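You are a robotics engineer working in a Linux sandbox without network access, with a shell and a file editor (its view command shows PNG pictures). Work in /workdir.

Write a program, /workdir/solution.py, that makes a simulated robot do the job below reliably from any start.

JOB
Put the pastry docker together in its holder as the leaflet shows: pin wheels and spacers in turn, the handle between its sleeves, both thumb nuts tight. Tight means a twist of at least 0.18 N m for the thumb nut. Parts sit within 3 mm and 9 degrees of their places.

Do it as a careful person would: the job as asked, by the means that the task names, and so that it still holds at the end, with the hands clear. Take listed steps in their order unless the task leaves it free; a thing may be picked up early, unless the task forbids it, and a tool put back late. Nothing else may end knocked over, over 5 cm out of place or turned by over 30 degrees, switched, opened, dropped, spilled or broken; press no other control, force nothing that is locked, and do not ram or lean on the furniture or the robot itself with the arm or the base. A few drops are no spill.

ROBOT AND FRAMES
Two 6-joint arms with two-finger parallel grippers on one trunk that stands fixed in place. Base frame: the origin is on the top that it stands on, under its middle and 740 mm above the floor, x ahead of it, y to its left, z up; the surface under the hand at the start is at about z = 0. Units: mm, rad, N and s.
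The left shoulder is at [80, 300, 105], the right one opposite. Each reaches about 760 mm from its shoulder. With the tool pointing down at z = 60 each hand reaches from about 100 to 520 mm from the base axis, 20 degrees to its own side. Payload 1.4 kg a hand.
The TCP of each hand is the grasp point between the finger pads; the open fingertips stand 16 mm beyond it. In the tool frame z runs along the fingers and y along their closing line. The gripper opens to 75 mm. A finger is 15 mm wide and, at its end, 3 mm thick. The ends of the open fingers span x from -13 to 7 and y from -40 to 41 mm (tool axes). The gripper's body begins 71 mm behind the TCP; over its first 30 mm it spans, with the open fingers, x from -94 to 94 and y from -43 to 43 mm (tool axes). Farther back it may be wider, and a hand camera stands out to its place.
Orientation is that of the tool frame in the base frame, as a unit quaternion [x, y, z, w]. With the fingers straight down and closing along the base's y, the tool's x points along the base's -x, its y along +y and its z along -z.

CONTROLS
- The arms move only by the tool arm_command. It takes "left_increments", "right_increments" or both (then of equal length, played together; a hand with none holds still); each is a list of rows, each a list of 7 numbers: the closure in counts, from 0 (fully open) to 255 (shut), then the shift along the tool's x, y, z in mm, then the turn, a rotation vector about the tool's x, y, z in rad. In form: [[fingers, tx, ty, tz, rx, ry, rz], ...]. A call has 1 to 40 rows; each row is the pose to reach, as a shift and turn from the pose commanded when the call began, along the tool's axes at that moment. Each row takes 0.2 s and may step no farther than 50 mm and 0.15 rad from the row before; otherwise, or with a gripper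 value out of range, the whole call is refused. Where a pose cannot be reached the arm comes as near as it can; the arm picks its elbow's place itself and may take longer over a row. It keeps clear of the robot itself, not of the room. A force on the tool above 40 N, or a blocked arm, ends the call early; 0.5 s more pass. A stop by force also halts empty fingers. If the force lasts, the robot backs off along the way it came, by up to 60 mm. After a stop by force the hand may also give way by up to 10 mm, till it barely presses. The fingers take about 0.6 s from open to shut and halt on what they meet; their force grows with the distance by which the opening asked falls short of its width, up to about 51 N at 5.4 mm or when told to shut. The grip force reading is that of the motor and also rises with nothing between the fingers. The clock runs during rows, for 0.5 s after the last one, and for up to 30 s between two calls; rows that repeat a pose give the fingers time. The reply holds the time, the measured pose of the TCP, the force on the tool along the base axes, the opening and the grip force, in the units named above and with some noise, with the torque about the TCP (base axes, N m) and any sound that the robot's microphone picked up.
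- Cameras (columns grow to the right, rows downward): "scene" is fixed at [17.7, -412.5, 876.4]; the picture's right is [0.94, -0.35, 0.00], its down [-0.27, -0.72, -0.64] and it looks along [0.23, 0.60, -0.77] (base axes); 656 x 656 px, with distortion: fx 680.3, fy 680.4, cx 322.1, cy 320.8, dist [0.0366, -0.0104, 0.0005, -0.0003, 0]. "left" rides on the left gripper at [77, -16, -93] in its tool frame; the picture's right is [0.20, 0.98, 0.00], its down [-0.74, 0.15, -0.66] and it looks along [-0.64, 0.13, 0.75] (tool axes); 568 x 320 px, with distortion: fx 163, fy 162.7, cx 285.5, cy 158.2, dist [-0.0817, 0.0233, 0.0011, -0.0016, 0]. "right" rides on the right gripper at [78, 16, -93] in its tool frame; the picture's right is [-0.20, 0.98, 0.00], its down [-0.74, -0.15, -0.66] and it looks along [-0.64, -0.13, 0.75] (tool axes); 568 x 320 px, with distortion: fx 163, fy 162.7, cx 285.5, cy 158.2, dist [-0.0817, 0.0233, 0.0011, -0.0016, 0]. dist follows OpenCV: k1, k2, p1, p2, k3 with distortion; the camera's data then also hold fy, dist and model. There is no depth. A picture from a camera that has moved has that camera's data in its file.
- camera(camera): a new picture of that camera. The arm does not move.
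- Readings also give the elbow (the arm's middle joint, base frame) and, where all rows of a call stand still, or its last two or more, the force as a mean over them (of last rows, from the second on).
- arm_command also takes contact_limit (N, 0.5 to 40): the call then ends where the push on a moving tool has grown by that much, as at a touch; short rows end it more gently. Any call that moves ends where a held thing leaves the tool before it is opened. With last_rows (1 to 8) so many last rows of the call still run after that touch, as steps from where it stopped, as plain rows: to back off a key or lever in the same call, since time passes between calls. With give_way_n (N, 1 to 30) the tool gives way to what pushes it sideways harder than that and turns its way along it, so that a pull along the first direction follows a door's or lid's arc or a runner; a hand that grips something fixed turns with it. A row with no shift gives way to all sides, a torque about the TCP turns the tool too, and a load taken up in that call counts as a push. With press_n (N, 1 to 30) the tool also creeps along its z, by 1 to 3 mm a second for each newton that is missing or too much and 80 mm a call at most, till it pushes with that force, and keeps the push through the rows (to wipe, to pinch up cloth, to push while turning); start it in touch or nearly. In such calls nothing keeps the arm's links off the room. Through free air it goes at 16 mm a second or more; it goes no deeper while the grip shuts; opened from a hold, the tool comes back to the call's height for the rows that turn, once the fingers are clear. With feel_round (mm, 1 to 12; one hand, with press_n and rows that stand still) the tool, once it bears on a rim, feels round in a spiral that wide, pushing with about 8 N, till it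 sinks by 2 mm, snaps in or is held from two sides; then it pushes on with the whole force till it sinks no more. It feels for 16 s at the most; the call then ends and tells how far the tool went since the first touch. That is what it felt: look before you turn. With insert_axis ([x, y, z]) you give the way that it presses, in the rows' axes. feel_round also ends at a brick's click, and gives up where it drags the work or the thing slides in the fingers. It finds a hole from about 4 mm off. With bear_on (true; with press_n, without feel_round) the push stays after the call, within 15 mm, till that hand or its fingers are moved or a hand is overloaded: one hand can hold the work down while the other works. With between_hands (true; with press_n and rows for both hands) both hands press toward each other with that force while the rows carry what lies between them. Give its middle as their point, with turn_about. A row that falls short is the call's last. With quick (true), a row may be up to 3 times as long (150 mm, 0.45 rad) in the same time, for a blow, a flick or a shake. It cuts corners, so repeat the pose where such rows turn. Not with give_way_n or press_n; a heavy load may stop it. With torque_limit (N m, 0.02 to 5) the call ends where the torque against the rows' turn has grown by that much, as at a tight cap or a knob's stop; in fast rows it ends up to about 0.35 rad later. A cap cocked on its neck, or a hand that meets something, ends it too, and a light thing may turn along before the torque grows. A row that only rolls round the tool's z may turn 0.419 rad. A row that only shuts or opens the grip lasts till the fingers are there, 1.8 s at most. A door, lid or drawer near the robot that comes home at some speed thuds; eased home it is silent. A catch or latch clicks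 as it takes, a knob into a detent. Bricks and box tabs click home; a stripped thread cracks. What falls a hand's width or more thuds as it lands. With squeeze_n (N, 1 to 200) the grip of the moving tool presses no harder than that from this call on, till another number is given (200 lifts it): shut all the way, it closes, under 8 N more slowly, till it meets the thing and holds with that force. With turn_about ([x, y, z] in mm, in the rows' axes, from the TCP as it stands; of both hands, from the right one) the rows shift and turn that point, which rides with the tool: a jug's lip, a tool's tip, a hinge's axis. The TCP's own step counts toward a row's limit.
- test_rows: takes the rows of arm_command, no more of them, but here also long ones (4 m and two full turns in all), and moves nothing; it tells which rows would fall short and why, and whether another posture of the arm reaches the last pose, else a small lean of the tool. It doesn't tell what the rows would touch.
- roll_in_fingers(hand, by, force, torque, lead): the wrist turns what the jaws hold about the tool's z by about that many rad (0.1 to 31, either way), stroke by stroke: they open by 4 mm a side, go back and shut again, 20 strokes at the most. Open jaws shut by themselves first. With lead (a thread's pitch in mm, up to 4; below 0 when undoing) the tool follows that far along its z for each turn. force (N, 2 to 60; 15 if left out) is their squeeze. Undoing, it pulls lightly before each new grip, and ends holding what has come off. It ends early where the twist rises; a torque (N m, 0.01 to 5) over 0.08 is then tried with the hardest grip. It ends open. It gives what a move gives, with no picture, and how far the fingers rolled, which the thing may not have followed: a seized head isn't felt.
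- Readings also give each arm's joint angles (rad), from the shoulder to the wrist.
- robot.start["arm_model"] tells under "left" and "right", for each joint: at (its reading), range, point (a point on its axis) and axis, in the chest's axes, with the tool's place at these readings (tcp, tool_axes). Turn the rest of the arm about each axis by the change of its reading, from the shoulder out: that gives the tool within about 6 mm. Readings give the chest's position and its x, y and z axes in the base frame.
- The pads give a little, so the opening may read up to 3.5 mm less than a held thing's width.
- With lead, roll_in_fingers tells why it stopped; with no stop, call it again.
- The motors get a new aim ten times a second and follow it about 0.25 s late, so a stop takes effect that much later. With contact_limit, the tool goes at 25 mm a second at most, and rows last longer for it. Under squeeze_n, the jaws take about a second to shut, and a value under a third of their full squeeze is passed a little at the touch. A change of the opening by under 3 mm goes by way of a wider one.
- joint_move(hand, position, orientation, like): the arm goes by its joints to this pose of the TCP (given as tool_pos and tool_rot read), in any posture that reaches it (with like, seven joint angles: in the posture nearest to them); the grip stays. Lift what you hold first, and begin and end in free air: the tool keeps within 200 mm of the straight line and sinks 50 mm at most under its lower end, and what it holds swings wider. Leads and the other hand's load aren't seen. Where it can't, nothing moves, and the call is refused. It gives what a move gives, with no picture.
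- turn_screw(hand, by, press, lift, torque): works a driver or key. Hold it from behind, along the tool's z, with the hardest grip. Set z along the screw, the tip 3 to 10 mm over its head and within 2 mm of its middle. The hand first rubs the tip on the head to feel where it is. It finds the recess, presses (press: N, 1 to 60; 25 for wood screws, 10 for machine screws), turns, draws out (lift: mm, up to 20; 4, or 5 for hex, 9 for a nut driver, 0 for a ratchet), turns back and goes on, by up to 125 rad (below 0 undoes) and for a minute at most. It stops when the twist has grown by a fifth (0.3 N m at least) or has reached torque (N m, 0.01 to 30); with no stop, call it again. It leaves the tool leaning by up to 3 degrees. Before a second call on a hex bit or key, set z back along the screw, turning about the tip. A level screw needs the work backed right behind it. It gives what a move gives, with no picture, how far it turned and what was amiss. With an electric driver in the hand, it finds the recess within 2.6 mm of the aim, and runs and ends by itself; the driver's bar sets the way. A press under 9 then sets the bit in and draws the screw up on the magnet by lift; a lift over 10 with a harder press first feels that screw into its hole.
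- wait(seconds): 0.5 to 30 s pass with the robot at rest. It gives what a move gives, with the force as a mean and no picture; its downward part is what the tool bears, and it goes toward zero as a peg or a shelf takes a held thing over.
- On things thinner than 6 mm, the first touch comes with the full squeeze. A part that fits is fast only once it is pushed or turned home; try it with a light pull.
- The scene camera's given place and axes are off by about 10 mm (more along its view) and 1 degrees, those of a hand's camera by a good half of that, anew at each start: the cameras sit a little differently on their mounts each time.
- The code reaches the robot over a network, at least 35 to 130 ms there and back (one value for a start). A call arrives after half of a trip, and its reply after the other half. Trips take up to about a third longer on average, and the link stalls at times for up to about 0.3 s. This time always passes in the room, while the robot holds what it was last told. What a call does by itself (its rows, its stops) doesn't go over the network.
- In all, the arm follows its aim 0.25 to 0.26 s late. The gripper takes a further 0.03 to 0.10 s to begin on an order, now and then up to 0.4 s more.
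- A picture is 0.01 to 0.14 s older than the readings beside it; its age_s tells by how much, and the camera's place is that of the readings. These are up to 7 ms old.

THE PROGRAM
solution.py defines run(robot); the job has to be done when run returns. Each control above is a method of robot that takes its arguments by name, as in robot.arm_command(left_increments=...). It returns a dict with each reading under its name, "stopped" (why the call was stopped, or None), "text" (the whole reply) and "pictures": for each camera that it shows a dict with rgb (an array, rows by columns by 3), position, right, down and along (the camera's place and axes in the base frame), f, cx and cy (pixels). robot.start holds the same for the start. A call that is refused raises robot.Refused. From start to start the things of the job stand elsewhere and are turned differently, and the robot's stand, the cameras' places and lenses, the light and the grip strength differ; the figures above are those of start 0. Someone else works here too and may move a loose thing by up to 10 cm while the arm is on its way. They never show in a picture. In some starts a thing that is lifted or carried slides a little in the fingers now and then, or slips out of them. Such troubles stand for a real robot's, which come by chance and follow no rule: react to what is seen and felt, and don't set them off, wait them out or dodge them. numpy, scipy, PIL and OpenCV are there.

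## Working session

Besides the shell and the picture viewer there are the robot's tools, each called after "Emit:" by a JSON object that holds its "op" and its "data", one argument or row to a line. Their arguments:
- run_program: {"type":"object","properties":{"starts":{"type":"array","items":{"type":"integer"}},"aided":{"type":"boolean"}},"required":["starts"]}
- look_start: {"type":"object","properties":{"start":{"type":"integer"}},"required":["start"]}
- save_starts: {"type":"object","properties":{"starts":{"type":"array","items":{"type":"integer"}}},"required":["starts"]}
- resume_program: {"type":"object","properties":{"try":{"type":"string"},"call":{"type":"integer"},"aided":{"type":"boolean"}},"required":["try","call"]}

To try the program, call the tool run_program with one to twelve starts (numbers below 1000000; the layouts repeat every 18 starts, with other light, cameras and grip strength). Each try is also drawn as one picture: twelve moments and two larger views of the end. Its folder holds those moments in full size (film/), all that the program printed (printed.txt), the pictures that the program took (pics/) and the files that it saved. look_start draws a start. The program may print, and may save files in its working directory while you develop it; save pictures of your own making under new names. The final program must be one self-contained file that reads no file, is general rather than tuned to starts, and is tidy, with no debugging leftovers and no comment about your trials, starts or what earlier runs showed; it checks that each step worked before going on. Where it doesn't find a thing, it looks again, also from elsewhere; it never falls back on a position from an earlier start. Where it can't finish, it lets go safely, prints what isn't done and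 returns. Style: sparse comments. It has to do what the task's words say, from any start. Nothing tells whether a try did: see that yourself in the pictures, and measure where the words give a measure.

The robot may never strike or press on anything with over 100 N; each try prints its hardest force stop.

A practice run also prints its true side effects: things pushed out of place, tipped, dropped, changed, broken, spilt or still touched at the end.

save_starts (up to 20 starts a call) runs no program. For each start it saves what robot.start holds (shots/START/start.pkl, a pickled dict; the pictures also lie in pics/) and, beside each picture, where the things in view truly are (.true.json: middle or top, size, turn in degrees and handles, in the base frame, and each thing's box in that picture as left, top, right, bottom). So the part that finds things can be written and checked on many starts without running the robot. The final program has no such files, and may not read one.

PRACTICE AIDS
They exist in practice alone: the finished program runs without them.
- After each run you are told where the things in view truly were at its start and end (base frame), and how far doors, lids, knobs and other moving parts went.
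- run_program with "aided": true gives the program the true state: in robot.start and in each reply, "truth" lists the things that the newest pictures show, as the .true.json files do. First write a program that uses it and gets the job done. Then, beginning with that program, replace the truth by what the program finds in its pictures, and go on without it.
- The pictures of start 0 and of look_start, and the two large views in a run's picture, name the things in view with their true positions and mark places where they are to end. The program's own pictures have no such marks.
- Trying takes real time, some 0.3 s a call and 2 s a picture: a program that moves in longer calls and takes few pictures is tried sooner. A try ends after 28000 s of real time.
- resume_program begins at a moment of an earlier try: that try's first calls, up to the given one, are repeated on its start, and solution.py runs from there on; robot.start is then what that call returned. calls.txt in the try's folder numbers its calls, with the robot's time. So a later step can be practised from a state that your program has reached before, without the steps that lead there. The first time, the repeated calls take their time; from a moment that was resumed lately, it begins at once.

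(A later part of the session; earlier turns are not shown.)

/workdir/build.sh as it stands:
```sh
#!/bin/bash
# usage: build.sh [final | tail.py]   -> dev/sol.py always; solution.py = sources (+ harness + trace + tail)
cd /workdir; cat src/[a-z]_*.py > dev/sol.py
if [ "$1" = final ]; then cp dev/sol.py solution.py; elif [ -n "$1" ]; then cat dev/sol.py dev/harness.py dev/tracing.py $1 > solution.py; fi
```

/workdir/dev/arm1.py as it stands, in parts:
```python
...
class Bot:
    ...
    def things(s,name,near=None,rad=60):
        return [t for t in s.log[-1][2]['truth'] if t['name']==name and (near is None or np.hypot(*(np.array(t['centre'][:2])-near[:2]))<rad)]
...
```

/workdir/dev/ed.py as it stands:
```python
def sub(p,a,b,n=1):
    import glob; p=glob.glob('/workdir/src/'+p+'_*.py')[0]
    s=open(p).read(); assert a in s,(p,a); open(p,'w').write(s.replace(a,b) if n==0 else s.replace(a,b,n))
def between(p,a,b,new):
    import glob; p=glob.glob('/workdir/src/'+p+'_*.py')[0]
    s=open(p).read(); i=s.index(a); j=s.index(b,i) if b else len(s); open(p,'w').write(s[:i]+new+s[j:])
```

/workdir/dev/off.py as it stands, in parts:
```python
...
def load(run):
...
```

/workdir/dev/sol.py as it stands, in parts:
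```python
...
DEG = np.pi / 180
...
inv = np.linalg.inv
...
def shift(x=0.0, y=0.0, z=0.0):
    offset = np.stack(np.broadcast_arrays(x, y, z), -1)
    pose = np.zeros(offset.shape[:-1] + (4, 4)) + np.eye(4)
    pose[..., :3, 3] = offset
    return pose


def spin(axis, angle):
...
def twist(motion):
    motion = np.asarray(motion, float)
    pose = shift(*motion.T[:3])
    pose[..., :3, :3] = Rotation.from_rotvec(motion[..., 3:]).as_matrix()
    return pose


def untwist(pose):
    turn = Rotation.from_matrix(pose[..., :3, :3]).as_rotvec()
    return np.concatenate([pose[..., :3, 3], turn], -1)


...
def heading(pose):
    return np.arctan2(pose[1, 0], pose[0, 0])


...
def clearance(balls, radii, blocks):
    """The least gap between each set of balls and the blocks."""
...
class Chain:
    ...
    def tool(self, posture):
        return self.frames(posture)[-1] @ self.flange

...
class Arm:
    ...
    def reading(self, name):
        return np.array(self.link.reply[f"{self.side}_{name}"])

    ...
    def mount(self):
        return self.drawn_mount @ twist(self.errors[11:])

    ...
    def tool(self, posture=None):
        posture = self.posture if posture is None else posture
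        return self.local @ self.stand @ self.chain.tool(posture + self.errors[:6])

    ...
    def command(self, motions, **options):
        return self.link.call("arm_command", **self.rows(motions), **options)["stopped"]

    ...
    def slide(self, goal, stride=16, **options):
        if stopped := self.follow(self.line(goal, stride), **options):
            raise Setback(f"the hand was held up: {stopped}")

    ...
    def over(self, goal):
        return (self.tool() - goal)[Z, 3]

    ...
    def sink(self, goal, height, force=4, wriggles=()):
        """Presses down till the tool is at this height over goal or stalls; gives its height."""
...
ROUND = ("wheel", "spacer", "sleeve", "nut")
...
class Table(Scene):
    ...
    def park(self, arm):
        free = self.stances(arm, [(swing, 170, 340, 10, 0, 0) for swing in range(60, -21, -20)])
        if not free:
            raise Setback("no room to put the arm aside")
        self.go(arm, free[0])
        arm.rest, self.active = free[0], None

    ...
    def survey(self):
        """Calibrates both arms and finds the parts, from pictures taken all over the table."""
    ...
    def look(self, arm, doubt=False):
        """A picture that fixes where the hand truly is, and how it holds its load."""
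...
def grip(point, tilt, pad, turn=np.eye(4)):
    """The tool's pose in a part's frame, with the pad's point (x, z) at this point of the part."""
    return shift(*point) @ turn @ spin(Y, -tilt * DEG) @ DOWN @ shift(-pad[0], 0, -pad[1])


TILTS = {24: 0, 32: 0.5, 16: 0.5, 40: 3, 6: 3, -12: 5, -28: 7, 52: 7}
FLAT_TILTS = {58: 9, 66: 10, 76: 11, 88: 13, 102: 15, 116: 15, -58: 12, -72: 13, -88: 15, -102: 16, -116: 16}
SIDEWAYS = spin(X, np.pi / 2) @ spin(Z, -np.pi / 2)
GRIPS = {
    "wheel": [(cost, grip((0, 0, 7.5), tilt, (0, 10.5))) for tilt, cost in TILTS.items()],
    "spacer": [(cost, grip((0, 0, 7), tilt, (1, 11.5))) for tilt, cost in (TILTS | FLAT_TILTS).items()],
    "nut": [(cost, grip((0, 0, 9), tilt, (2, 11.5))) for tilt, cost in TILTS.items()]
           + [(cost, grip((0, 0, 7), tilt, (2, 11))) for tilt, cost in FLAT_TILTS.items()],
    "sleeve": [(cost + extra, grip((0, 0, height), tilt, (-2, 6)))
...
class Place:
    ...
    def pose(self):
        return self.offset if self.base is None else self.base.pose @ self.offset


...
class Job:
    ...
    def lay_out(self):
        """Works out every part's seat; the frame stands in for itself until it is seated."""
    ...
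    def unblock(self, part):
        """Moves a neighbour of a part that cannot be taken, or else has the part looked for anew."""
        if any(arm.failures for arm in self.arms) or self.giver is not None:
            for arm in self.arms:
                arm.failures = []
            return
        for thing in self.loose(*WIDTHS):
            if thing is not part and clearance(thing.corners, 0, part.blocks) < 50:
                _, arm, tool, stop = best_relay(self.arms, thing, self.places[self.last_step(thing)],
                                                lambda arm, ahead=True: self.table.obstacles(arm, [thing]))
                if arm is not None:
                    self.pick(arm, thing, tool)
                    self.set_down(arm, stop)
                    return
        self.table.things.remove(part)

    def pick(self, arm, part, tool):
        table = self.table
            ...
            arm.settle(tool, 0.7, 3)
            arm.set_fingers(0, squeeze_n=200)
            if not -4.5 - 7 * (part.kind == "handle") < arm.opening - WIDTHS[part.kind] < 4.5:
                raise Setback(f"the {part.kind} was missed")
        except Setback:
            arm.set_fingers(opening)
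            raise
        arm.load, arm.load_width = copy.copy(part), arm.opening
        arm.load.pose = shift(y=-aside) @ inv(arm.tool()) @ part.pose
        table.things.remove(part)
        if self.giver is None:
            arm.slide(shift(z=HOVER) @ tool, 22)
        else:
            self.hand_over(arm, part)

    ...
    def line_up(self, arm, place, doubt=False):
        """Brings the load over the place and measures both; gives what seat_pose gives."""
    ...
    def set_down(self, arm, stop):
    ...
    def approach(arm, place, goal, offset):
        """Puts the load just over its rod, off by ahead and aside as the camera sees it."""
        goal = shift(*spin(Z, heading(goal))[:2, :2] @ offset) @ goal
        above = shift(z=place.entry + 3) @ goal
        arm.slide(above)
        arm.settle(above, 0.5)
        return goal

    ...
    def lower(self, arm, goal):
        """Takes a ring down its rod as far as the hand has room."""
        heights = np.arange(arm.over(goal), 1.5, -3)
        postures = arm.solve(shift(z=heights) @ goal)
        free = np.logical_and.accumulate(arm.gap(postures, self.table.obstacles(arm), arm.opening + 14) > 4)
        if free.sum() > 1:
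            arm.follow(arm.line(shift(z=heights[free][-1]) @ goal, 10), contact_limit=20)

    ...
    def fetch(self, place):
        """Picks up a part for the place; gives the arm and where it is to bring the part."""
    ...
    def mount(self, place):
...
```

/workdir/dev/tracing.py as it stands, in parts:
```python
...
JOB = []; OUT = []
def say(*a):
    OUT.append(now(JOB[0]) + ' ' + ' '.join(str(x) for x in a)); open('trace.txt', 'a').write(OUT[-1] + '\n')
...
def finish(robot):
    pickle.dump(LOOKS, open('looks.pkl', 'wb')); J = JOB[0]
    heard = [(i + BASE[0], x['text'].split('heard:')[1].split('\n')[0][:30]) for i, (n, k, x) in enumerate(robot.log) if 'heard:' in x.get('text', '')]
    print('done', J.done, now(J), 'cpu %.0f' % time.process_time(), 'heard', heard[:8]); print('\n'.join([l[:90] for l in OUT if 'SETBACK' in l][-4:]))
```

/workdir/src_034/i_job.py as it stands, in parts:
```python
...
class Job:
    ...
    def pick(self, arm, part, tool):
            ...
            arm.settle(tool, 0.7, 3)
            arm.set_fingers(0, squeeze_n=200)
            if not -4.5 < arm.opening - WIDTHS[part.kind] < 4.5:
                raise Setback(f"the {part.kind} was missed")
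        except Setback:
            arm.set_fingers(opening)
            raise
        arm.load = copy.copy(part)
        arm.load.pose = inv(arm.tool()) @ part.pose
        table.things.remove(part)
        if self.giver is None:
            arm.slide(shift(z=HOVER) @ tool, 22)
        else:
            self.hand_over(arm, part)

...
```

```bash
cd /workdir; cat src/f_find.py; sed -n 1,200p src/d_shapes.py | head -160
```

```text
# Finding things

SEEN, CLEARLY_SEEN = 0.42, 0.55
CELL = 2.5
MAP = np.stack(np.meshgrid(np.arange(60, 680, CELL), np.arange(-720, 900, CELL), 8.0,
                           indexing="ij"), -1)[:, :, 0]
COUNTS = {"holder": 1, "frame": 1, "plate": 1, "handle": 1, "wheel": 5, "spacer": 4,
          "sleeve": 2, "nut": 2}
TONES = {"spacer": BLUE, "sleeve": BLACK, "nut": BLACK, "handle": RED}
RESTS = {"wheel": [shift()], "holder": [shift()],
         "spacer": [shift(), shift(0, -6, 11) @ ON_SIDE],
         "sleeve": [shift(), shift(0, -24, 11.3) @ ON_SIDE],
         "nut": [shift(), shift(0, -7, 12.4) @ ON_SIDE],
         "handle": [shift(-59), shift(-59, -12, 12) @ ON_SIDE],
         "plate": [shift(z=13), shift()],
         "frame": [shift(0, -64, 15) @ spin(X, -94.8 * DEG) @ spin(Z, turn) for turn in (0, np.pi)]}


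def footprint(corners, size):
    rim = cv2.convexHull((corners[:, ::-1] * 16).round().astype(np.int32))
    return cv2.fillConvexPoly(np.zeros(size, np.float32), rim, 1, shift=4)


def grown(mask, cells):
    return cv2.dilate(mask, cv2.getStructuringElement(cv2.MORPH_ELLIPSE, (2 * cells + 1,) * 2))


def covered(things, cells):
    mask = np.zeros(MAP.shape[:2], np.float32)
    for thing in things:
        mask += footprint((thing.corners - MAP[0, 0])[:, :2] / CELL, mask.shape)
    return grown(mask, cells) > 0


def patches(mask):
    count, labels = cv2.connectedComponents(mask.astype(np.uint8))
    return [MAP[labels == label] for label in range(1, count)]


def best_views(views, thing, count=4):
    corners, middle = thing.corners, thing.middle
    sharpness = [view.locate(corners)[1].mean() ** 3 * view.pose[Z, 3]
                 / norm(view.pose[:3, 3] - middle) ** 2 for view in views]
    return [views[i] for i in np.argsort(sharpness)[::-1][:count]
            if sharpness[i] > max(0.4 * max(sharpness), 3e-4)]


def with_bore(handle, views):
    """The handle's pose, rolled so that its bore lies where the pictures show a hole in its head."""
    rolls = shift(z=12) @ spin(X, np.arange(4) * np.pi / 2)
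    spots = np.insert(np.vstack([circle(7, 20), rectangle(17, 17, 3)]), 2, 11.7, 1)
    votes = [0, 0]
    for view, (turn, face) in itertools.product(views, enumerate(handle @ rolls)):
        eye = apply(inv(face), view.pose[:3, 3]) - [0, 0, 11.7]
        pixels, seen = view.locate(apply(face, spots))
        if eye[Z] > 0.4 * norm(eye) and seen.all():
            middle, rim = np.split(np.log(view.sample(view.image, pixels[None])[0] + 20), 2)
            votes[turn % 2] += np.median(norm(middle - np.median(rim, 0), axis=1)) - 0.55
    return handle @ rolls[np.argmax(votes)] @ shift(z=-12)


def examine(kind, pose, views, others, spread=4.0, rise=0.05):
    """A thing of this kind fitted near the pose, with the support that the pictures give it."""
    found = Thing(kind, pose, None)
    views = best_views(views, found) if len(views) > 1 else views
    turn = {"wheel": 0.15, "nut": 0.2}.get(kind, 1e-3) if found.upright else 0.02 * spread
    for phase in (0, 15 * DEG, 30 * DEG)[:(1 + 2 * (kind == "wheel")) * bool(views)]:
        thing = Thing(kind, pose @ spin(Z, phase), flat_play(pose, spread, turn, rise))
        thing.search(views, others)
        thing.support = thing.fit(views, others)
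        found = max(found, thing, key=lambda each: each.support)
    if kind == "handle":
        found.pose = with_bore(found.pose, views)
    return found


class TopMap:
    """The tones of the table top as a set of pictures shows it."""

    def __init__(self, views, tall=()):
        self.views = views
        self.tones = np.zeros(MAP.shape[:2] + (4,), np.float32)
        total = np.full(MAP.shape[:2], 1e-4, np.float32)
        for view in views:
            pixels, seen = view.locate(MAP)
            clear = view.without([apply(inv(view.pose), thing.corners) for thing in tall])
            weight = seen * (view.pose[Z, 3] / norm(MAP - view.pose[:3, 3], axis=2)) ** 5
            weight *= view.sample(clear.astype(np.float32), pixels)
            self.tones += weight[..., None] * view.sample(view.tones(), pixels)
            total += weight
        self.tones /= total[..., None]
        self.well_seen = total > 0.015

    def leaflets(self):
        """Blocks for the leaflets, which stand at the back and lean away."""
        taken = (self.tones.sum(2) > 0.55).astype(np.uint8)
        closed = cv2.morphologyEx(taken, cv2.MORPH_CLOSE, np.ones((11, 11)))
        wide = cv2.morphologyEx(closed, cv2.MORPH_OPEN, np.ones((3, 75)))
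        blocks = []
        for patch in patches(taken & grown(wide, 4)):
            if patch[:, X].max() > 620 and len(patch) > 1500:
                foot = patch[patch[:, X] < patch[:, X].min() + 45]
                yaw = (block_round(foot)[6] + np.pi / 4) % (np.pi / 2) - np.pi / 4
                foot = apply(spin(Z, -yaw), foot)
                (near, right, _), (_, left, _) = foot.min(0), foot.max(0)
                middle = apply(spin(Z, yaw), [near + 156, (left + right) / 2, 0])
                blocks.append(block(*middle[:2], 300, 0, 300, left - right + 6, yaw, 0.25))
        return blocks

    def clutter(self, things, blocks):
        """Blocks for whatever else stands on the table."""
        taken = (self.tones.sum(2) > 0.45) & ~covered(things, 20) & (clearance(MAP[:, :, None], 0, blocks) > 45)
        taken = cv2.morphologyEx(taken.astype(np.uint8), cv2.MORPH_OPEN, np.ones((7, 7)))
        return [block_round(patch + [0, 0, 54]) for patch in patches(taken) if patch[:, X].max() > 130]

    def proposals(self, kind, rest, allowed):
        """Poses at which the map has the kind's tone and form, the best first."""
        corners, tones = apply(rest, SHAPES[kind].corners), self.tones[..., TONES.get(kind, PALE)]
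        size = int(norm(corners[:, :2], axis=1).max() / CELL) + 8
        yaws = np.arange(0, np.pi, 4 if kind in ROUND and rest[Z, Z] > 0.9 else 10 * DEG)
        scores = []
        for yaw in yaws:
            rim, shape = apply(spin(Z, yaw), corners)[:, :2] / CELL, (2 * size + 1,) * 2
            whole = footprint(rim + size, shape)
            core = footprint(rim * 0.65 + size, shape) if kind == "wheel" else whole
            around = grown(whole, 6) - grown(whole, 2)
            scores.append(cv2.filter2D(tones, -1, core / core.sum() - 1.3 * around / around.sum()))
        best, yaws = np.max(scores, 0), yaws[np.argmax(scores, 0)]
        peaks = np.argwhere((best == cv2.dilate(best, np.ones((9, 9)))) & (best > 0.15) & allowed)
        return [shift(*MAP[row, column, :2]) @ spin(Z, yaws[row, column])
                for row, column in sorted(peaks, key=lambda peak: -best[tuple(peak)])]

    def candidates(self, kind, count, allowed, things, fallen):
        found = []
        for rest in RESTS[kind] if fallen else RESTS[kind][:kind != "frame"]:
            for spot in self.proposals(kind, rest, allowed)[:count + (8 if kind in ROUND else 3)]:
                turns = {"handle": (0, np.pi), "frame": (0, np.pi),
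                         "holder": (np.pi * (spot[Y, X] > 0),)}.get(kind, (0,))
                found += [examine(kind, spot @ spin(Z, turn) @ rest, self.views, things) for turn in turns]
        for spot in self.proposals("board", shift(), allowed)[:3 * (kind == "frame")]:
            boards = [examine("laden board", spot @ spin(Z, turn * np.pi / 2), self.views, things, 6)
                      for turn in range(4)]
            board = max(boards, key=lambda each: each.support)
            frame = examine(kind, board.pose @ ON_BOARD, self.views, things, 1.5)
            frame.support = max(frame.support, (frame.support + board.support) / 2)
            found.append(frame)
        return found

    def find(self, kind, things, blocks, fallen=False):
        """Things of this kind that the pictures show beside the known ones, the clearest first."""
        missing = COUNTS[kind] - sum(thing.kind == kind for thing in things)
        allowed = self.well_seen & (clearance(MAP[:, :, None], 0, blocks) > 5)
        allowed &= ~covered([thing for thing in things if thing.kind in COUNTS], 1)
        found, taken = self.candidates(kind, missing, allowed, things, fallen), []
        for thing in sorted(found, key=lambda thing: -thing.support):
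            alone = all(norm(thing.middle - other.middle) > 22 for other in taken)
            if alone and len(taken) < missing and thing.support > SEEN:
                thing.hold_at(thing.pose, flat_play(thing.pose, 10, 0.1))
                taken.append(thing)
        return taken


# The parts

def circle(diameter, corners=24, x=0.0):
    angles = (np.arange(corners) + 0.5) * 2 * np.pi / corners
    return np.column_stack([np.cos(angles), np.sin(angles)]) * diameter / 2 + [x, 0]


def rectangle(length, width, radius=0.0, x=0.0):
    corners = circle(2 * radius, 20 if radius else 4)
    return corners + np.sign(circle(1, len(corners))) * [length / 2 - radius, width / 2 - radius] + [x, 0]


class Shape:
    """Convex solids, and edge points: place, tangent, two face normals, sharpness, length."""

    def __init__(self):
        self.edges = np.zeros((0, 14))
        self.solids, self.bodies = [], []

    def add_edges(self, starts, ends, one, other, sharp):
        lengths = norm(ends - starts, axis=1, keepdims=True)
        counts = np.maximum((lengths / 1.5).round(), 1)
        rows = np.hstack(np.broadcast_arrays(starts, (ends - starts) / lengths, one, other))
        rows = np.column_stack([rows, np.broadcast_to(sharp, len(rows)), lengths / counts])
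        rows = np.repeat(rows, counts[:, 0].astype(int), 0)
        steps = np.concatenate([np.arange(count) + 0.5 for count in counts[:, 0]])
        rows[:, :3] += rows[:, 3:6] * rows[:, 13:] * steps[:, None]
        self.edges = np.vstack([self.edges, rows])

    def prism(self, base, low, high, place=np.eye(4), top=None, rims=(True, True)):
        """rims: for the lower and upper rim, whether it is sharp, or None if it is no edge."""
        lower = apply(place, np.insert(base, 2, low, 1))
        upper = apply(place, np.insert(base if top is None else top, 2, high, 1))
        normals = np.cross(np.roll(lower, -1, 0) - lower, upper - lower)
        normals /= norm(normals, axis=1, keepdims=True)
        for rim, facing, sharp in zip((lower, upper), (-1, 1), rims):
            if sharp is not None:
                self.add_edges(rim, np.roll(rim, -1, 0), normals, facing * place[:3, Z], sharp)
        self.add_edges(lower, upper, normals, np.roll(normals, 1, 0), len(base) == 4)
        return self.solid(np.vstack([lower, upper]))

    def solid(self, corners):
        self.bodies.append(corners)
        self.solids.append(np.unique(ConvexHull(corners).equations.round(5), axis=0))
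        return self

    def hole(self, rim, *faces):
        for height, facing in zip(faces, (1, -1)):
            corners = np.insert(rim, 2, height, 1)
            self.add_edges(corners, np.roll(corners, -1, 0), [0, 0, facing], [0, 0, facing], True)
        return self

    def join(self, other, place):
        vectors = (other.edges[:, 3:12].reshape(-1, 3) @ place[:3, :3].T).reshape(-1, 9)
        edges = np.hstack([apply(place, other.edges[:, :3]), vectors, other.edges[:, 12:]])
        self.edges = np.vstack([self.edges, edges])
        for body in other.bodies:
            self.solid(apply(place, body))
        return self

    def hides(self, points, eye):
        planes = np.vstack(self.solids)
        firsts = np.cumsum([0] + [len(solid) for solid in self.solids[:-1]])
        rate = (eye - points) @ planes[:, :3].T + 1e-9
        crossing = -(points @ planes[:, :3].T + planes[:, 3] + 0.25) / rate
        enters = np.maximum.reduceat(np.where(rate < 0, crossing, 0), firsts, 1)
        leaves = np.minimum.reduceat(np.where(rate > 0, crossing, 1), firsts, 1)
        return (np.maximum(enters, 0) < np.minimum(leaves, 1)).any(1)

    def visible(self, eye):
        rays = eye - self.edges[:, :3]
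        rays /= norm(rays, axis=1, keepdims=True)
        one, other = (rays * self.edges[:, 6:9]).sum(1), (rays * self.edges[:, 9:12]).sum(1)
        edges = self.edges[(one * other < 0) | (self.edges[:, 12] * np.minimum(one, other) > 0.1)]
        return edges[~self.hides(edges[:, :3], eye)]

    def corners(self):
        corners = np.vstack(self.bodies)
        return corners[ConvexHull(corners).vertices]

    def centre(self):
        return (self.corners.min(0) + self.corners.max(0)) / 2

    def radius(self):
        return norm(self.corners - self.centre, axis=1).max()


AXLE, BAR = -28, 28
HOLDER_TOP, SHOULDER, STUD_TOP = 22, 127, 143
ALONG_X, ON_SIDE = spin(Y, np.pi / 2), spin(X, -np.pi / 2)
ON_BOARD = spin(Z, np.pi / 2) @ shift(0, -72, 24) @ ON_SIDE


def ring_shape(diameter, bore, height, corners=24):
    return Shape().prism(circle(diameter, corners), 0, height).hole(circle(bore, 16), height, 0)


def wheel_shape():
    shape = ring_shape(34, 11.2, 14, 32)
    for pin in range(16):
        place = shift(z=7 + 3.5 * (-1) ** pin) @ spin(Z, pin * np.pi / 8) @ ALONG_X
        shape.prism(circle(4.4, 6), 17, 26.3, place, circle(2.9, 6), (None, False))
    return shape


def plate_shape():
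    shape = Shape().prism(rectangle(86, 30, 8.5), 0, 5)
    return shape.hole(circle(6.6, 12, AXLE), 5, 0).hole(circle(6.6, 12, BAR), 5, 0)


def handle_shape():
    shape = Shape().prism(rectangle(22.5, 22.5), 0, 24).hole(rectangle(11.3, 11.3), 24, 0)
    profile = [(11.2, 15.5), (26, 15.6), (40, 22.9), (89, 24.8), (122, 24.6), (130, 17.6)]
    for (start, thin), (end, thick) in zip(profile, profile[1:]):
        shape.prism(circle(thin), start, end, shift(z=12.2) @ ALONG_X, circle(thick),
                    (None, False if end == 130 else None))
    return shape


def frame_shape():
    shape = Shape().prism(rectangle(86, 30, 8.5), 0, 5)
    shape.prism(circle(8.8, 20, AXLE), 5, SHOULDER).prism(rectangle(9.8, 9.8, 0, BAR), 5, SHOULDER)
    for x, foot in ((AXLE, 13.5), (BAR, 11)):
        shape.prism(circle(5.6, 12, x), SHOULDER, STUD_TOP, rims=(None, True))
        shape.prism(circle(0.7 * foot, 16, x), -15, -11, top=circle(foot, 16, x), rims=(False, None))
        shape.prism(circle(foot, 16, x), -11, 0, rims=(None, True))
    return shape


def holder_shape():
    shape = Shape().prism(rectangle(120, 56, 8.3), 1, HOLDER_TOP, rims=(None, True))
    shape.hole(circle(17, 20, AXLE), HOLDER_TOP).hole(circle(13, 20, BAR), HOLDER_TOP)
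    return shape.prism(rectangle(160, 20), 0, 2, rims=(False, False))


def rack_shape(length, width, rail, spacing, height):
    shape = Shape().prism(rectangle(length, width), 0, 4.5)
    for x in (-spacing / 2, spacing / 2):
        shape.prism(rectangle(6, rail, 0, x), 4.5, height)
    return shape


SHAPES = {"wheel": wheel_shape(), "spacer": ring_shape(21.8, 11.5, 12),
          "sleeve": ring_shape(22.5, 16, 48), "nut": ring_shape(25.6, 7, 14, 12),
          "handle": handle_shape(), "plate": plate_shape(), "frame": frame_shape(),
          "holder": holder_shape(), "board": rack_shape(118, 108, 100, 90, 19),
          "rack": rack_shape(76, 50, 38, 30, 13)}
SHAPES["laden board"] = Shape().join(SHAPES["board"], shift()).join(SHAPES["frame"], ON_BOARD)
ROUND = ("wheel", "spacer", "sleeve", "nut")
```

```bash
cd /workdir/dev; python3 - <<'E'
from ed import *
sub('h','''SIDEWAYS = spin''','''ASKEW = [(6, grip((0, 0, 7), tilt, (1, 12.5), spin(X, lean * DEG))) for tilt in (32, 40) for lean in (-10, 10)]
SIDEWAYS = spin''')
sub('h','''for tilt, cost in (TILTS | FLAT_TILTS).items()],''','''for tilt, cost in (TILTS | FLAT_TILTS).items()] + ASKEW,''')
sub('h','''(2, 11))) for tilt, cost in FLAT_TILTS.items()],''','''(2, 11))) for tilt, cost in FLAT_TILTS.items()] + ASKEW,''')
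sub('i','''        arm.load.pose = shift(y=-aside) @ inv(arm.tool()) @ part.pose
''','''        arm.load.pose = inv(arm.tool()) @ part.pose
        if part.kind in ROUND:
            middle, axis = arm.load.middle, arm.load.pose[:3, Z]
            squared = twist(np.r_[middle * [1, 0, 1], np.cross([0, axis[Y], 0], axis)])
            arm.load.pose = squared @ shift(*-middle) @ arm.load.pose
''')
sub('i','''                    return
        self.table.things.remove(part)
''','''                    return
        if clearance(part.corners, 0, self.table.leaflets) < 60:
            self.table.leaflets = [[*each[:3], -10, *each[4:]] for each in self.table.leaflets]
        self.table.things.remove(part)
''')
E
cd ..; ./build.sh; cd dev; cat t38.py; for r in 46 49 50 51 53 54 55 59 60 62; do echo "== $r"; awk '/step 13/,/step 14/' ../runs/036_start$r/trace.txt | grep -c approach; done;  awk '/step 13/,/step 14/' ../runs/036_start54/trace.txt | cut -c1-210 | head -60
```

```text
from t36 import *
from t30 import reasons
for run in sys.argv[1:]:
    J=fixjob(run); T=J.table; out=[]
    for place in J.places:
        if place.kind=='plate':
            part,=J.loose('plate'); print(run,'plate',part.pose[:3,3],np.degrees(heading(part.pose)),'holder',place.pose[:3,3],np.degrees(heading(place.pose)))
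            costs,grips=map(np.array,zip(*GRIPS['plate']))
            for arm in T.arms:
                B=T.obstacles(arm,[part])
                for nm,pose,H,op in(('pick',part.pose,[HOVER,30,0],41),('place',place.pose,place.heights,43.5)):
                    tools=pose@turns('plate')@grips[:,None]; sc=rate(arm,tools,H,B,op)
                    for i in np.argsort(-(sc-costs[:,None]).ravel())[:3]:
                        g,w=np.unravel_index(i,sc.shape)
                        if sc[g,w]>-np.inf:
                            r=reasons(arm,tools[g,w],H,B,op)[0]; print('  ',arm.side[0],nm,g,'sc %.0f cost %.1f'%(sc[g,w],costs[g]),'gap %.0f own %.0f m %.2f'%r[1:4],*r[4:])
            break
        o=[]; m=bring(J,J.loose(place.kind),place,o)
        if place.kind=='frame': print('\n'.join(o))
== 46
3
== 49
1
== 50
3
== 51
2
== 53
8
== 54
26
== 55
1
== 59
1
== 60
1
== 62
1
[473 712s] === step 13 plate
[473 712s] pick plate [368.8 254.8  15.5] left tilt 24
[476 717s]   look l[-4, 8, 13, -23, -23, -81] fix [ 1.3  0.5 -0.3] n6  frame [ 0.2  1.2 -0. ] [-0.2  0.  -0.4]
[476 717s]   refind plate True 0.82 [-0. -0.  0.]
[482 724s]   picked w29.5
[485 728s]   look l[-24, -5, 4, -7, -22, -65] fix [ 0.5  0.1 -0.9] n5 load plate 0.74 d[ 0.7  0.4 -0.2] [ 0. -0. -0.] w29.5 frame [ 0.3 -0.1  0. ] [-0.3  0.1  0.2]
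[490 733s]   approach [0. 0.] [0.1 0.2]
[492 737s]   sink 18.4 -> 16.0 (aim 0.5) (4,) [-0.6  0.3] n2 rz 180.7 F [-3.2  1.8  1.9] w29.5
[495 740s]   look l[-25, -7, 6, -9, -21, -63] fix [ 0.5  0.1 -1.2] n5 load plate 0.80 d[0.1 0.1 0.1] [ 0. -0.  0.] w29.5 frame [-0.4 -0.2 -0.1] [ 0.8 -0.1  0.5]
[500 744s]   approach [1.6 0. ] [0.8 0.4]
[502 749s]   sink 19.5 -> 16.1 (aim 0.5) (4,) [0.7 0.7] n2 rz 180.5 F [ 0.  -0.6  8. ] w29.5
[505 751s]   look l[-24, -9, 8, -10, -21, -63] fix [ 0.1  0.1 -1.1] n5 load plate 0.72 d[-0.2  0.   0.2] [ 0. -0. -0.] w29.5 frame [-1.  -0.2 -0.1] [ 0.7 -0.2  0.8]
[510 756s]   approach [-1.6  0. ] [ 0.1 -0.3]
[512 760s]   sink 18.4 -> 16.6 (aim 0.5) (4,) [ 0.4 -0. ] n2 rz 180.7 F [0.6 0.9 6.4] w29.5
[515 762s]   look l[-24, -9, 8, -11, -22, -63] fix [ 0.1  0.1 -1.3] n5 load plate 0.78 d[ 0.7 -0.4 -1.1] [ 0. -1.  0.] w29.5 frame [-0.7 -0.1 -0.1] [ 0.7 -0.3  0.8]
[520 767s]   approach [0. 0.] [0.7 0.2]
[522 772s]   sink 19.4 -> 17.1 (aim 0.5) (4,) [0.  0.8] n2 rz 180.3 F [-3.2  0.9  1.7] w29.5
[525 774s]   look l[-24, -10, 9, -12, -23, -64] fix [ 0.5  0.4 -1.4] n5 load plate 0.79 d[ 0.4 -0.2 -0.7] [ 0. -1.  0.] w29.5 frame [-0.5 -0.2 -0.1] [ 0.8 -0.2  0.8]
[527 776s]   approach [3.2 0. ] [-0.   0.1]
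[529 781s]   sink 18.9 -> 17.1 (aim 0.5) (4,) [-0.  -0.3] n2 rz 180.0 F [-2.   0.9  3. ] w29.5
[532 783s]   look l[-23, -10, 10, -12, -24, -65] fix [ 0.2  0.4 -1.2] n4 load plate 0.79 d[ 0.1  0.  -0.1] [ 0. -1. -0.] w29.5 frame [-0.5 -0.2 -0.1] [ 0.7 -0.2  0.6]
[537 788s]   approach [-3.2  0. ] [ 0.7 -0.8]
[539 792s]   sink 20.1 -> 17.8 (aim 0.5) (4,) [ 0.4 -1.1] n2 rz 180.7 F [-2.2  1.4  2.8] w29.5
[542 794s]   look l[-23, -10, 10, -13, -24, -64] fix [-0.2  0.1 -1. ] n4 load plate 0.89 d[-0.3  0.1  0.5] [-0. -0. -0.] w29.5 frame [-1.   0.1 -0.1] [ 0.6 -0.3  0.9]
[547 799s]   approach [0.8 1.4] [-0.4 -0. ]
[549 803s]   sink 19.3 -> 17.1 (aim 0.5) (4,) [ 0.2 -0. ] n2 rz 180.2 F [-2.2  0.8  3. ] w29.5
[552 805s]   look l[-22, -10, 10, -12, -25, -65] fix [ 0.5  0.5 -1.4] n4 load plate 0.86 d[-0.5  0.3  0.9] [-0. -0. -0.] w29.5 frame [-0.8 -0.3 -0.1] [ 0.7 -0.3  0.4]
[557 810s]   approach [-0.8 -1.4] [0.3 1. ]
[559 814s]   sink 18.6 -> 16.3 (aim 0.5) (4,) [0.1 0.8] n2 rz 180.0 F [0.1 0.6 9.2] w29.5
[562 817s]   look l[-21, -10, 10, -12, -26, -66] fix [ 0.2  0.3 -1.1] n4 load plate 0.86 d[ 0.4 -0.  -0.5] [ 0. -1.  0.] w29.5 frame [-0.5 -0.  -0.1] [ 0.7 -0.2  0.9]
[566 820s]   approach [-0.8  1.4] [ 0.1 -0.3]
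[568 825s]   sink 18.9 -> 16.6 (aim 0.5) (4,) [ 0.5 -0.4] n2 rz 180.1 F [-2.4  0.   0.7] w29.5
[571 827s]   look l[-22, -10, 10, -12, -26, -65] fix [ 0.5  0.5 -1.3] n4 load plate 0.84 d[-0.4  0.1  0.6] [-1. -0. -0.] w29.5 frame [-0.8 -0.2 -0.1] [ 0.8 -0.3  0.8]
[576 831s]   approach [ 0.8 -1.4] [ 0.1 -0. ]
[578 836s]   sink 18.7 -> 16.1 (aim 0.5) (4,) [-0.5 -0.8] n2 rz 179.8 F [-1.3  2.2 12.7] w29.5
[581 838s]   look l[-21, -10, 10, -12, -27, -66] fix [ 0.5  0.6 -1.3] n4 load plate 0.83 d[ 0.1 -0.  -0.1] [ 0. -0.  0.] w29.5 frame [-0.5 -0.3 -0.1] [ 0.7 -0.2  0.6]
[586 843s]   approach [4.8 0. ] [-0.1 -0.8]
[588 847s]   sink 19.2 -> 16.4 (aim 0.5) (4,) [ 0.  -0.7] n2 rz 180.2 F [-1.8  2.2  3. ] w29.5
[591 849s]   look l[-19, -10, 10, -10, -28, -68] fix [ 0.4  0.5 -1.1] n4 load plate 0.80 d[-0.2  0.1  0.4] [-0. -0. -0.] w29.5 frame [-0.5 -0.2 -0.1] [ 0.7 -0.2  0.5]
[596 854s]   approach [-4.8  0. ] [-0.2 -0.4]
[598 858s]   sink 19.6 -> 15.9 (aim 0.5) (4,) [ 0.  -0.5] n2 rz 179.9 F [-1.1  1.4  5.7] w29.5
[599 859s] SETBACK the plate would not go on < insert<fit_part<advance<mount<work<run<run<run<<module><_run_code<_run
[603 862s]   look l[-21, -9, 8, -10, -28, -65] fix [ 0.7  0.7 -1.2] n5 load plate 0.79 d[-0.2  0.   0.1] [-0. -1.  0.] w29.5 frame [-1.2  0.2 -0.1] [ 0.3 -0.4  0.5]
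[607 866s]   approach [0. 0.] [ 0.1 -0.3]
[609 870s]   sink 19.1 -> 16.3 (aim 0.5) (4,) [ 0.2 -0.4] n2 rz 180.3 F [-3.7  0.1 -1.9] w29.5
[612 872s]   look l[-19, -9, 9, -10, -29, -68] fix [ 0.3  0.6 -1.2] n5 load plate 0.87 d[ 0.1  0.  -0. ] [ 0. -0. -0.] w29.5 frame [-0.7 -0.4 -0.1] [ 0.6 -0.3  0.3]
[613 874s]   approach [1.6 0. ] [0.4 0.2]
[615 878s]   sink 18.9 -> 15.9 (aim 0.5) (4,) [-0.1 -0.2] n2 rz 179.8 F [-1.4  0.2  7.7] w29.5
[618 881s]   look l[-19, -10, 10, -11, -30, -69] fix [ 0.4  0.5 -1.2] n5 load plate 0.82 d[-0.1  0.   0.1] [-0. -0. -0.] w29.5 frame [-0.4 -0.4 -0.1] [ 0.6 -0.2  0.2]
[623 885s]   approach [-1.6  0. ] [-0.2 -0.5]
[625 890s]   sink 19.2 -> 16.2 (aim 0.5) (4,) [ 0.  -0.7] n2 rz 180.1 F [-3.4  0.7  5. ] w29.5
[628 892s]   look l[-20, -10, 10, -12, -29, -67] fix [ 0.5  0.6 -1.2] n5 load plate 0.81 d[-0.1 -0.   0. ] [-0.  0.  0.] w29.5 frame [-0.5 -0.  -0.1] [ 0.7 -0.2  1. ]
[633 897s]   approach [0. 0.] [-0.4 -0.4]
[635 901s]   sink 18.9 -> 15.8 (aim 0.5) (4,) [-0.2 -0.8] n2 rz 179.8 F [-0.7  1.1  7.3] w29.5
[638 903s]   look l[-19, -10, 10, -12, -29, -67] fix [ 0.4  0.5 -1. ] n5 load plate 0.83 d[ 0.1 -0.1 -0.3] [-0.  0.  0.] w29.5 frame [-0.3 -0.3 -0.1] [ 0.7 -0.1  0.4]
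[643 908s]   approach [3.2 0. ] [ 1.2 -0.8]
[645 912s]   sink 19.3 -> 16.0 (aim 0.5) (4,) [ 0.5 -0.9] n2 rz 179.9 F [-3.   1.3 -0.7] w29.5
[648 914s]   look l[-19, -9, 9, -10, -30, -69] fix [ 0.5  0.7 -1.2] n5 load plate 0.83 d[-0.1  0.   0.2] [ 0.  0. -0.] w29.5 frame [-0.3 -0.4 -0.1] [ 0.5 -0.1  0.3]
[653 919s]   approach [-3.2  0. ] [0.6 0.6]
[655 923s]   sink 18.9 -> 16.1 (aim 0.5) (4,) [ 0.8 -0.3] n2 rz 180.1 F [0.  0.6 4.3] w29.5
```

```bash
cd /workdir/dev; cat > r6.py <<'E'
_ji = Job.__init__
def _j(s, robot): _ji(s, robot); JOB.append(s)
Job.__init__ = _j
def raster(arm, goal, amp=2.5, drift=1.6, force=3):
    ahead, aside = spin(Z, heading(goal))[:3, :2].T @ arm.axes
    k = np.arange(1, 41)
    rows = np.outer(amp * np.sin(k * np.pi / 2.5), ahead) + np.outer(drift * np.arcsin(np.sin(k * np.pi / 20)) * 2 / np.pi, aside)
    return arm.command(np.pad(rows, ((0, 0), (0, 3))), press_n=force, insert_axis=arm.down)
def experiment(robot):
    J = Job(robot); T = J.table
    T.survey(); T.park(T.active); J.lay_out(); J.mount(J.places[0]); J.done = 13
    place = J.places[13]
    while True:
        arm, stop = J.fetch(place)
        if stop is place: break
        J.set_down(arm, stop)
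    offs = [(0, 0, 0), (1.5, 0, 0), (0, 1.2, 0), (0, -1.2, 0), (0, 0, 2), (-1.5, 0.8, 0), (0, 0, -2), (1, -1, 1.2), (-2.5, 0, 0), (0, 2, 0), (0.8, 0, 0), (0, 0.6, 0), (0, 0, 1)]
    for off in offs:
        for way in ('raster', 'feel'):
            goal, _ = J.line_up(arm, place)
            mid = shift(*place.pose[:3, 3]); goal = mid @ spin(Z, off[2] * DEG) @ inv(mid) @ goal
            goal = J.approach(arm, place, goal, off[:2]); at = untwist(inv(place.pose) @ arm.tool() @ arm.load.pose)
            h0 = h1 = arm.sink(goal, 10, 4); txt = ''
            if h0 > 12:
                if way == 'raster': txt = raster(arm, goal)
                else: txt = arm.command(np.zeros((3, 6)), press_n=5, insert_axis=arm.down, feel_round=3); txt = [l for l in T.link.reply['text'].split('\n') if 'felt' in l.lower() or 'touch' in l.lower() or 'sank' in l.lower()]
                h1 = arm.over(goal)
            say('TRIAL', off, way, 'h %.1f -> %.1f' % (h0, h1), 'moved', (arm.tool() - goal)[:2, 3], 'F', arm.reading('contact_force'), txt)
            arm.slide(shift(z=place.heights[0] - h1) @ arm.tool())
    T.look(arm)
@logged
def run(robot):
    try: experiment(robot)
    except Exception: traceback.print_exc(file=sys.stdout)
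    finally: finish(robot)
E
cd ..; ./build.sh dev/r6.py
```

```text
(no output)
```

Emit:
{"op": "run_program", "data": {
  "starts": [54,53]
}}

```text
start 54: the program ran to its end; ended at 729 s after 419 calls; force stops 0; side effects: dock cheek is still touched; picture: runs/037_start54/film.png
truly, at the start (base frame, mm): docker frame middle [436.0, -133.0, 24.0], turned -166.0 degrees; pin wheel middle [204.0, 301.0, 7.0], turned 81.0 degrees; spacer ring middle [158.0, 79.0, 6.0], turned 11.0 degrees; pin wheel middle [190.0, 418.0, 7.0], turned 96.0 degrees; spacer ring middle [430.0, 74.0, 6.0], turned 5.0 degrees; pin wheel middle [195.0, 501.0, 7.0], turned 175.0 degrees; spacer ring middle [202.0, 221.0, 6.0], turned 117.0 degrees; pin wheel middle [373.0, 453.0, 7.0], turned 157.0 degrees; spacer ring middle [374.0, 379.0, 6.0], turned -115.0 degrees; pin wheel middle [299.0, 344.0, 7.0], turned -176.0 degrees; long sleeve middle [383.0, 162.0, 24.0], turned -84.0 degrees; long sleeve middle [357.0, 104.0, 24.0], turned 107.0 degrees; docker handle middle [163.0, -10.0, 12.0], turned 14.0 degrees; cheek plate middle [366.0, 251.0, 16.0], turned -86.0 degrees; thumb nut middle [440.0, 170.0, 7.0], turned 52.0 degrees; thumb nut middle [295.0, 47.0, 7.0], turned 59.0 degrees
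truly, at the end (base frame, mm): docker frame middle [281.0, 170.0, 86.0], turned -90.0 degrees; spacer ring middle [158.0, 79.0, 6.0], turned 11.0 degrees; pin wheel middle [190.0, 418.0, 7.0], turned 96.0 degrees; spacer ring middle [430.0, 74.0, 6.0], turned 5.0 degrees; pin wheel middle [195.0, 501.0, 7.0], turned 175.0 degrees; pin wheel middle [373.0, 453.0, 7.0], turned 157.0 degrees; spacer ring middle [374.0, 379.0, 6.0], turned -115.0 degrees; pin wheel middle [299.0, 344.0, 7.0], turned -176.0 degrees; long sleeve middle [383.0, 162.0, 24.0], turned -84.0 degrees; long sleeve middle [357.0, 104.0, 24.0], turned 107.0 degrees; docker handle middle [163.0, -10.0, 12.0], turned 14.0 degrees; cheek plate middle [282.0, 167.0, 169.0], turned -89.0 degrees; thumb nut middle [440.0, 170.0, 7.0], turned 52.0 degrees; thumb nut middle [295.0, 47.0, 7.0], turned 59.0 degrees; cube tin middle [241.0, -300.0, 28.0], turned -93.0 degrees; cube tin middle [241.0, -395.0, 28.0], turned -86.0 degrees
done 13 [419 729s] cpu 89 heard []

start 53: the program ran to its end; ended at 658 s after 401 calls; force stops 0; side effects: dock cheek is still touched; picture: runs/037_start53/film.png
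truly, at the start (base frame, mm): docker frame middle [449.0, -53.0, 24.0], turned 177.0 degrees; pin wheel middle [186.0, 286.0, 7.0], turned 61.0 degrees; spacer ring middle [421.0, 479.0, 6.0], turned 147.0 degrees; pin wheel middle [156.0, 432.0, 7.0], turned 128.0 degrees; spacer ring middle [95.0, 560.0, 6.0], turned -15.0 degrees; pin wheel middle [221.0, 533.0, 7.0], turned 79.0 degrees; spacer ring middle [546.0, 519.0, 6.0], turned -111.0 degrees; pin wheel middle [350.0, 549.0, 7.0], turned -108.0 degrees; spacer ring middle [340.0, 443.0, 6.0], turned 75.0 degrees; pin wheel middle [248.0, 422.0, 7.0], turned -163.0 degrees; long sleeve middle [330.0, 240.0, 24.0], turned 114.0 degrees; long sleeve middle [350.0, 63.0, 24.0], turned 164.0 degrees; docker handle middle [168.0, 128.0, 12.0], turned -137.0 degrees; cheek plate middle [417.0, 270.0, 16.0], turned -60.0 degrees; thumb nut middle [293.0, 143.0, 7.0], turned 112.0 degrees; thumb nut middle [412.0, 154.0, 7.0], turned -128.0 degrees
truly, at the end (base frame, mm): docker frame middle [281.0, 270.0, 86.0], turned -89.0 degrees; pin wheel middle [186.0, 286.0, 7.0], turned 61.0 degrees; spacer ring middle [421.0, 479.0, 6.0], turned 147.0 degrees; pin wheel middle [156.0, 432.0, 7.0], turned 128.0 degrees; pin wheel middle [221.0, 533.0, 7.0], turned 79.0 degrees; spacer ring middle [546.0, 519.0, 6.0], turned -111.0 degrees; pin wheel middle [350.0, 549.0, 7.0], turned -108.0 degrees; spacer ring middle [340.0, 443.0, 6.0], turned 75.0 degrees; pin wheel middle [248.0, 422.0, 7.0], turned -163.0 degrees; long sleeve middle [330.0, 240.0, 24.0], turned 114.0 degrees; long sleeve middle [350.0, 63.0, 24.0], turned 164.0 degrees; docker handle middle [168.0, 128.0, 12.0], turned -137.0 degrees; cheek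 plate middle [282.0, 270.0, 176.0], turned -87.0 degrees; thumb nut middle [293.0, 143.0, 7.0], turned 112.0 degrees; thumb nut middle [412.0, 154.0, 7.0], turned -128.0 degrees; cube tin middle [241.0, -295.0, 28.0], turned -86.0 degrees
done 13 [401 658s] cpu 107 heard []
```

```bash
cd /workdir; for r in 54 53; do echo == $r; grep "TRIAL\|SETB" runs/037_start$r/trace.txt | cut -c1-260; done
```

```text
== 54
[162 256s] TRIAL (0, 0, 0) raster h 15.7 -> -0.2 moved [0.1 0.4] F [ 1.6 -0.4  3.7] None
[170 280s] TRIAL (0, 0, 0) feel h 16.0 -> 15.5 moved [-0.3 -0.1] F [-2.1  1.2  5. ] ['the left tool went since the first touch: [-0.9, -0.5, -0.3]']
[178 288s] TRIAL (1.5, 0, 0) raster h 4.8 -> 4.8 moved [0.4 0.1] F [ 1.9 -0.7  1.2] 
[188 299s] TRIAL (1.5, 0, 0) feel h 6.5 -> 6.5 moved [-0.1  0.1] F [ 3.1 -0.9  2. ] 
[197 316s] TRIAL (0, 1.2, 0) raster h 15.9 -> 15.9 moved [ 0.4 -1.6] F [ 1.  -1.2  7.5] None
[205 324s] TRIAL (0, 1.2, 0) feel h 5.2 -> 5.2 moved [0.4 0.2] F [ 3.1 -0.2 -0.6] 
[214 342s] TRIAL (0, -1.2, 0) raster h 15.6 -> 15.6 moved [ 0.4 -2.8] F [0.2 0.5 7.4] None
[224 351s] TRIAL (0, -1.2, 0) feel h 5.5 -> 5.5 moved [0.1 0.3] F [-0.8  0.7  0.9] 
[235 370s] TRIAL (0, 0, 2) raster h 15.6 -> 14.6 moved [0.7 0.8] F [-1.9  0.9  1.9] None
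[246 397s] TRIAL (0, 0, 2) feel h 15.4 -> 12.1 moved [0.9 2.2] F [-2.9 -1.3 10.4] ['the left tool went since the first touch: [1.6, 0.7, -2.8]']
[256 406s] TRIAL (-1.5, 0.8, 0) raster h 3.7 -> 3.7 moved [ 0.4 -0.3] F [ 2.7 -0.2  0.7] 
[267 433s] TRIAL (-1.5, 0.8, 0) feel h 16.0 -> 15.5 moved [3.  2.4] F [-3.9  1.8  4.7] ['the left tool went since the first touch: [3.2, 1.8, -0.1]']
[278 452s] TRIAL (0, 0, -2) raster h 15.9 -> 15.9 moved [ 0.2 -2.9] F [ 2.7 -0.4  7.9] None
[289 479s] TRIAL (0, 0, -2) feel h 16.2 -> 14.1 moved [-0.2  3.1] F [ 0.  -0.7  7. ] ['the left tool went since the first touch: [-0.5, 1.9, -1.1]']
[300 490s] TRIAL (1, -1, 1.2) raster h 4.4 -> 4.4 moved [-0.3  0. ] F [2.5 1.  0.8] 
[309 506s] TRIAL (1, -1, 1.2) feel h 16.3 -> -0.7 moved [0.8 1.3] F [ 0.3 -0.2  1.4] ['the left tool went since the first touch: [1.2, 1.2, -16.4]', 'stopped in row 3 (left hand): it sank and bears again, or is held from two sides; the commanded pose is now th
[320 525s] TRIAL (-2.5, 0, 0) raster h 15.1 -> 15.0 moved [ 1.4 -5.3] F [-1.9 -1.5  0.1] None
[331 552s] TRIAL (-2.5, 0, 0) feel h 15.7 -> 14.5 moved [ 0.6 -0.9] F [-1.4 -1.5  3.4] ['the left tool went since the first touch: [0.2, -0.4, -0.3]']
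[340 568s] TRIAL (0, 2, 0) raster h 18.8 -> 18.0 moved [ 0.6 -4.3] F [-0.6  0.4  3. ] None
[350 594s] TRIAL (0, 2, 0) feel h 15.5 -> 14.3 moved [1.1 1.4] F [-1.7 -2.4  5.7] ['the left tool went since the first touch: [0.4, 1.4, -0.8]']
[360 610s] TRIAL (0.8, 0, 0) raster h 18.6 -> 17.7 moved [ 1.  -3.8] F [-1.7  0.1  3.8] None
[371 637s] TRIAL (0.8, 0, 0) feel h 16.4 -> 15.0 moved [ 0.7 -0.4] F [-0.2  0.2  9.3] ['the left tool went since the first touch: [1.1, 0.4, -0.5]']
[383 656s] TRIAL (0, 0.6, 0) raster h 16.4 -> 16.1 moved [-0.2 -7.5] F [-0.1 -1.4  0.4] None
[394 683s] TRIAL (0, 0.6, 0) feel h 16.3 -> 15.3 moved [-0.3 -5.8] F [1.  2.9 7.2] ['the left tool went since the first touch: [0.6, -2.0, -0.2]']
[405 701s] TRIAL (0, 0, 1) raster h 16.1 -> 14.2 moved [ 1.  -7.2] F [-2.8 -2.9  1.8] None
[416 727s] TRIAL (0, 0, 1) feel h 15.3 -> 12.3 moved [ 2.2 -1.3] F [ 1.4 -0.7  8.2] ['the left tool went since the first touch: [1.6, -0.2, -1.5]']
== 53
[157 276s] TRIAL (0, 0, 0) raster h 5.4 -> 5.4 moved [ 0.6 -0.1] F [3.2 0.4 1.4] 
[165 288s] TRIAL (0, 0, 0) feel h 15.6 -> -0.3 moved [0.4 1. ] F [0.8 0.  1. ] ['the left tool went since the first touch: [-2.1, 0.8, -16.2]', 'stopped in row 3 (left hand): it sank and bears again, or is held from two sides; the commanded pose is now the mea
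[175 298s] TRIAL (1.5, 0, 0) raster h 4.0 -> 4.0 moved [ 0.2 -0.1] F [ 3.4 -0.9  2. ] 
[185 309s] TRIAL (1.5, 0, 0) feel h 4.2 -> 4.2 moved [0.3 0. ] F [1.6 0.3 1.2] 
[196 328s] TRIAL (0, 1.2, 0) raster h 15.4 -> 15.7 moved [4.3 0.1] F [-2.1 -0.6  2.4] None
[206 344s] TRIAL (0, 1.2, 0) feel h 15.9 -> -0.2 moved [2.2 1.8] F [0.  0.1 0. ] ['the left tool went since the first touch: [-3.9, 1.9, -16.1]', 'stopped in row 3 (left hand): it sank and bears again, or is held from two sides; the commanded pose is now the m
[216 354s] TRIAL (0, -1.2, 0) raster h 4.7 -> 4.7 moved [-0.5  0.3] F [1.5 0.1 0.4] 
[223 361s] TRIAL (0, -1.2, 0) feel h 4.3 -> 4.3 moved [ 0.1 -0.1] F [2.5 1.3 2. ] 
[232 378s] TRIAL (0, 0, 2) raster h 16.3 -> -0.2 moved [1.4 1.3] F [-1.8  0.5  2.6] None
[243 392s] TRIAL (0, 0, 2) feel h 14.8 -> 0.1 moved [0.5 0.2] F [0.5 0.3 1.3] ['the left tool went since the first touch: [-1.3, 0.1, -15.2]', 'stopped in row 3 (left hand): it sank and bears again, or is held from two sides; the commanded pose is now the meas
[250 407s] TRIAL (-1.5, 0.8, 0) raster h 15.7 -> 16.4 moved [ 4.6 -1.4] F [-1.1 -0.6  6.8] None
[258 432s] TRIAL (-1.5, 0.8, 0) feel h 16.0 -> 15.4 moved [1.2 0.2] F [0.2 0.5 8.7] ['the left tool went since the first touch: [-2.2, -0.3, -0.3]']
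[268 442s] TRIAL (0, 0, -2) raster h 5.9 -> 5.9 moved [ 0.8 -0.2] F [2.7 1.9 1.3] 
[276 463s] TRIAL (0, 0, -2) feel h 15.5 -> -1.0 moved [ 0.7 -0.5] F [-0.7  1.3  9.7] ['the left tool went since the first touch: [-4.4, 0.7, -15.9]']
[286 473s] TRIAL (1, -1, 1.2) raster h 3.6 -> 3.6 moved [-0.1  1.1] F [ 2.  -0.2  1.6] 
[295 482s] TRIAL (1, -1, 1.2) feel h 3.8 -> 3.8 moved [0.1 0.2] F [2.  0.6 1.1] 
[305 500s] TRIAL (-2.5, 0, 0) raster h 15.9 -> 16.1 moved [ 6.2 -0.1] F [ 0.5 -0.2  5.8] None
[316 527s] TRIAL (-2.5, 0, 0) feel h 16.1 -> 15.3 moved [6.8 0.5] F [-2.1  1.9  6.2] ['the left tool went since the first touch: [3.3, 0.4, -0.3]']
[325 544s] TRIAL (0, 2, 0) raster h 15.8 -> 15.5 moved [ 5.7 -1.2] F [-1.6  0.4  3.1] None
[335 572s] TRIAL (0, 2, 0) feel h 15.5 -> -1.0 moved [3.5 1.8] F [1.5 1.1 2.3] ['the left tool went since the first touch: [-2.6, 1.6, -16.9]', 'stopped in row 3 (left hand): it sank and bears again, or is held from two sides; the commanded pose is now the mea
[346 591s] TRIAL (0.8, 0, 0) raster h 14.9 -> -0.8 moved [ 3.1 -1.7] F [-2.2 -0.1  2. ] None
[357 606s] TRIAL (0.8, 0, 0) feel h 14.9 -> -1.1 moved [ 0.5 -1.6] F [1.4 0.9 1.8] ['the left tool went since the first touch: [-6.4, -1.4, -16.6]', 'stopped in row 3 (left hand): it sank and bears again, or is held from two sides; the commanded pose is now th
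[367 616s] TRIAL (0, 0.6, 0) raster h 3.8 -> 3.8 moved [ 0.7 -0.7] F [2.1 1.4 1.3] 
[378 629s] TRIAL (0, 0.6, 0) feel h 14.9 -> 0.1 moved [7.1 0.2] F [ 0.3 -1.   1.2] ['the left tool went since the first touch: [-0.5, -0.6, -15.4]', 'stopped in row 3 (left hand): it sank and bears again, or is held from two sides; the commanded pose is now th
[389 647s] TRIAL (0, 0, 1) raster h 15.3 -> 0.4 moved [ 2.8 -2.5] F [-0.9 -1.5  1.6] None
[398 656s] TRIAL (0, 0, 1) feel h 9.0 -> 9.0 moved [ 1.1 -0.6] F [0.7 0.  0.9] 
```

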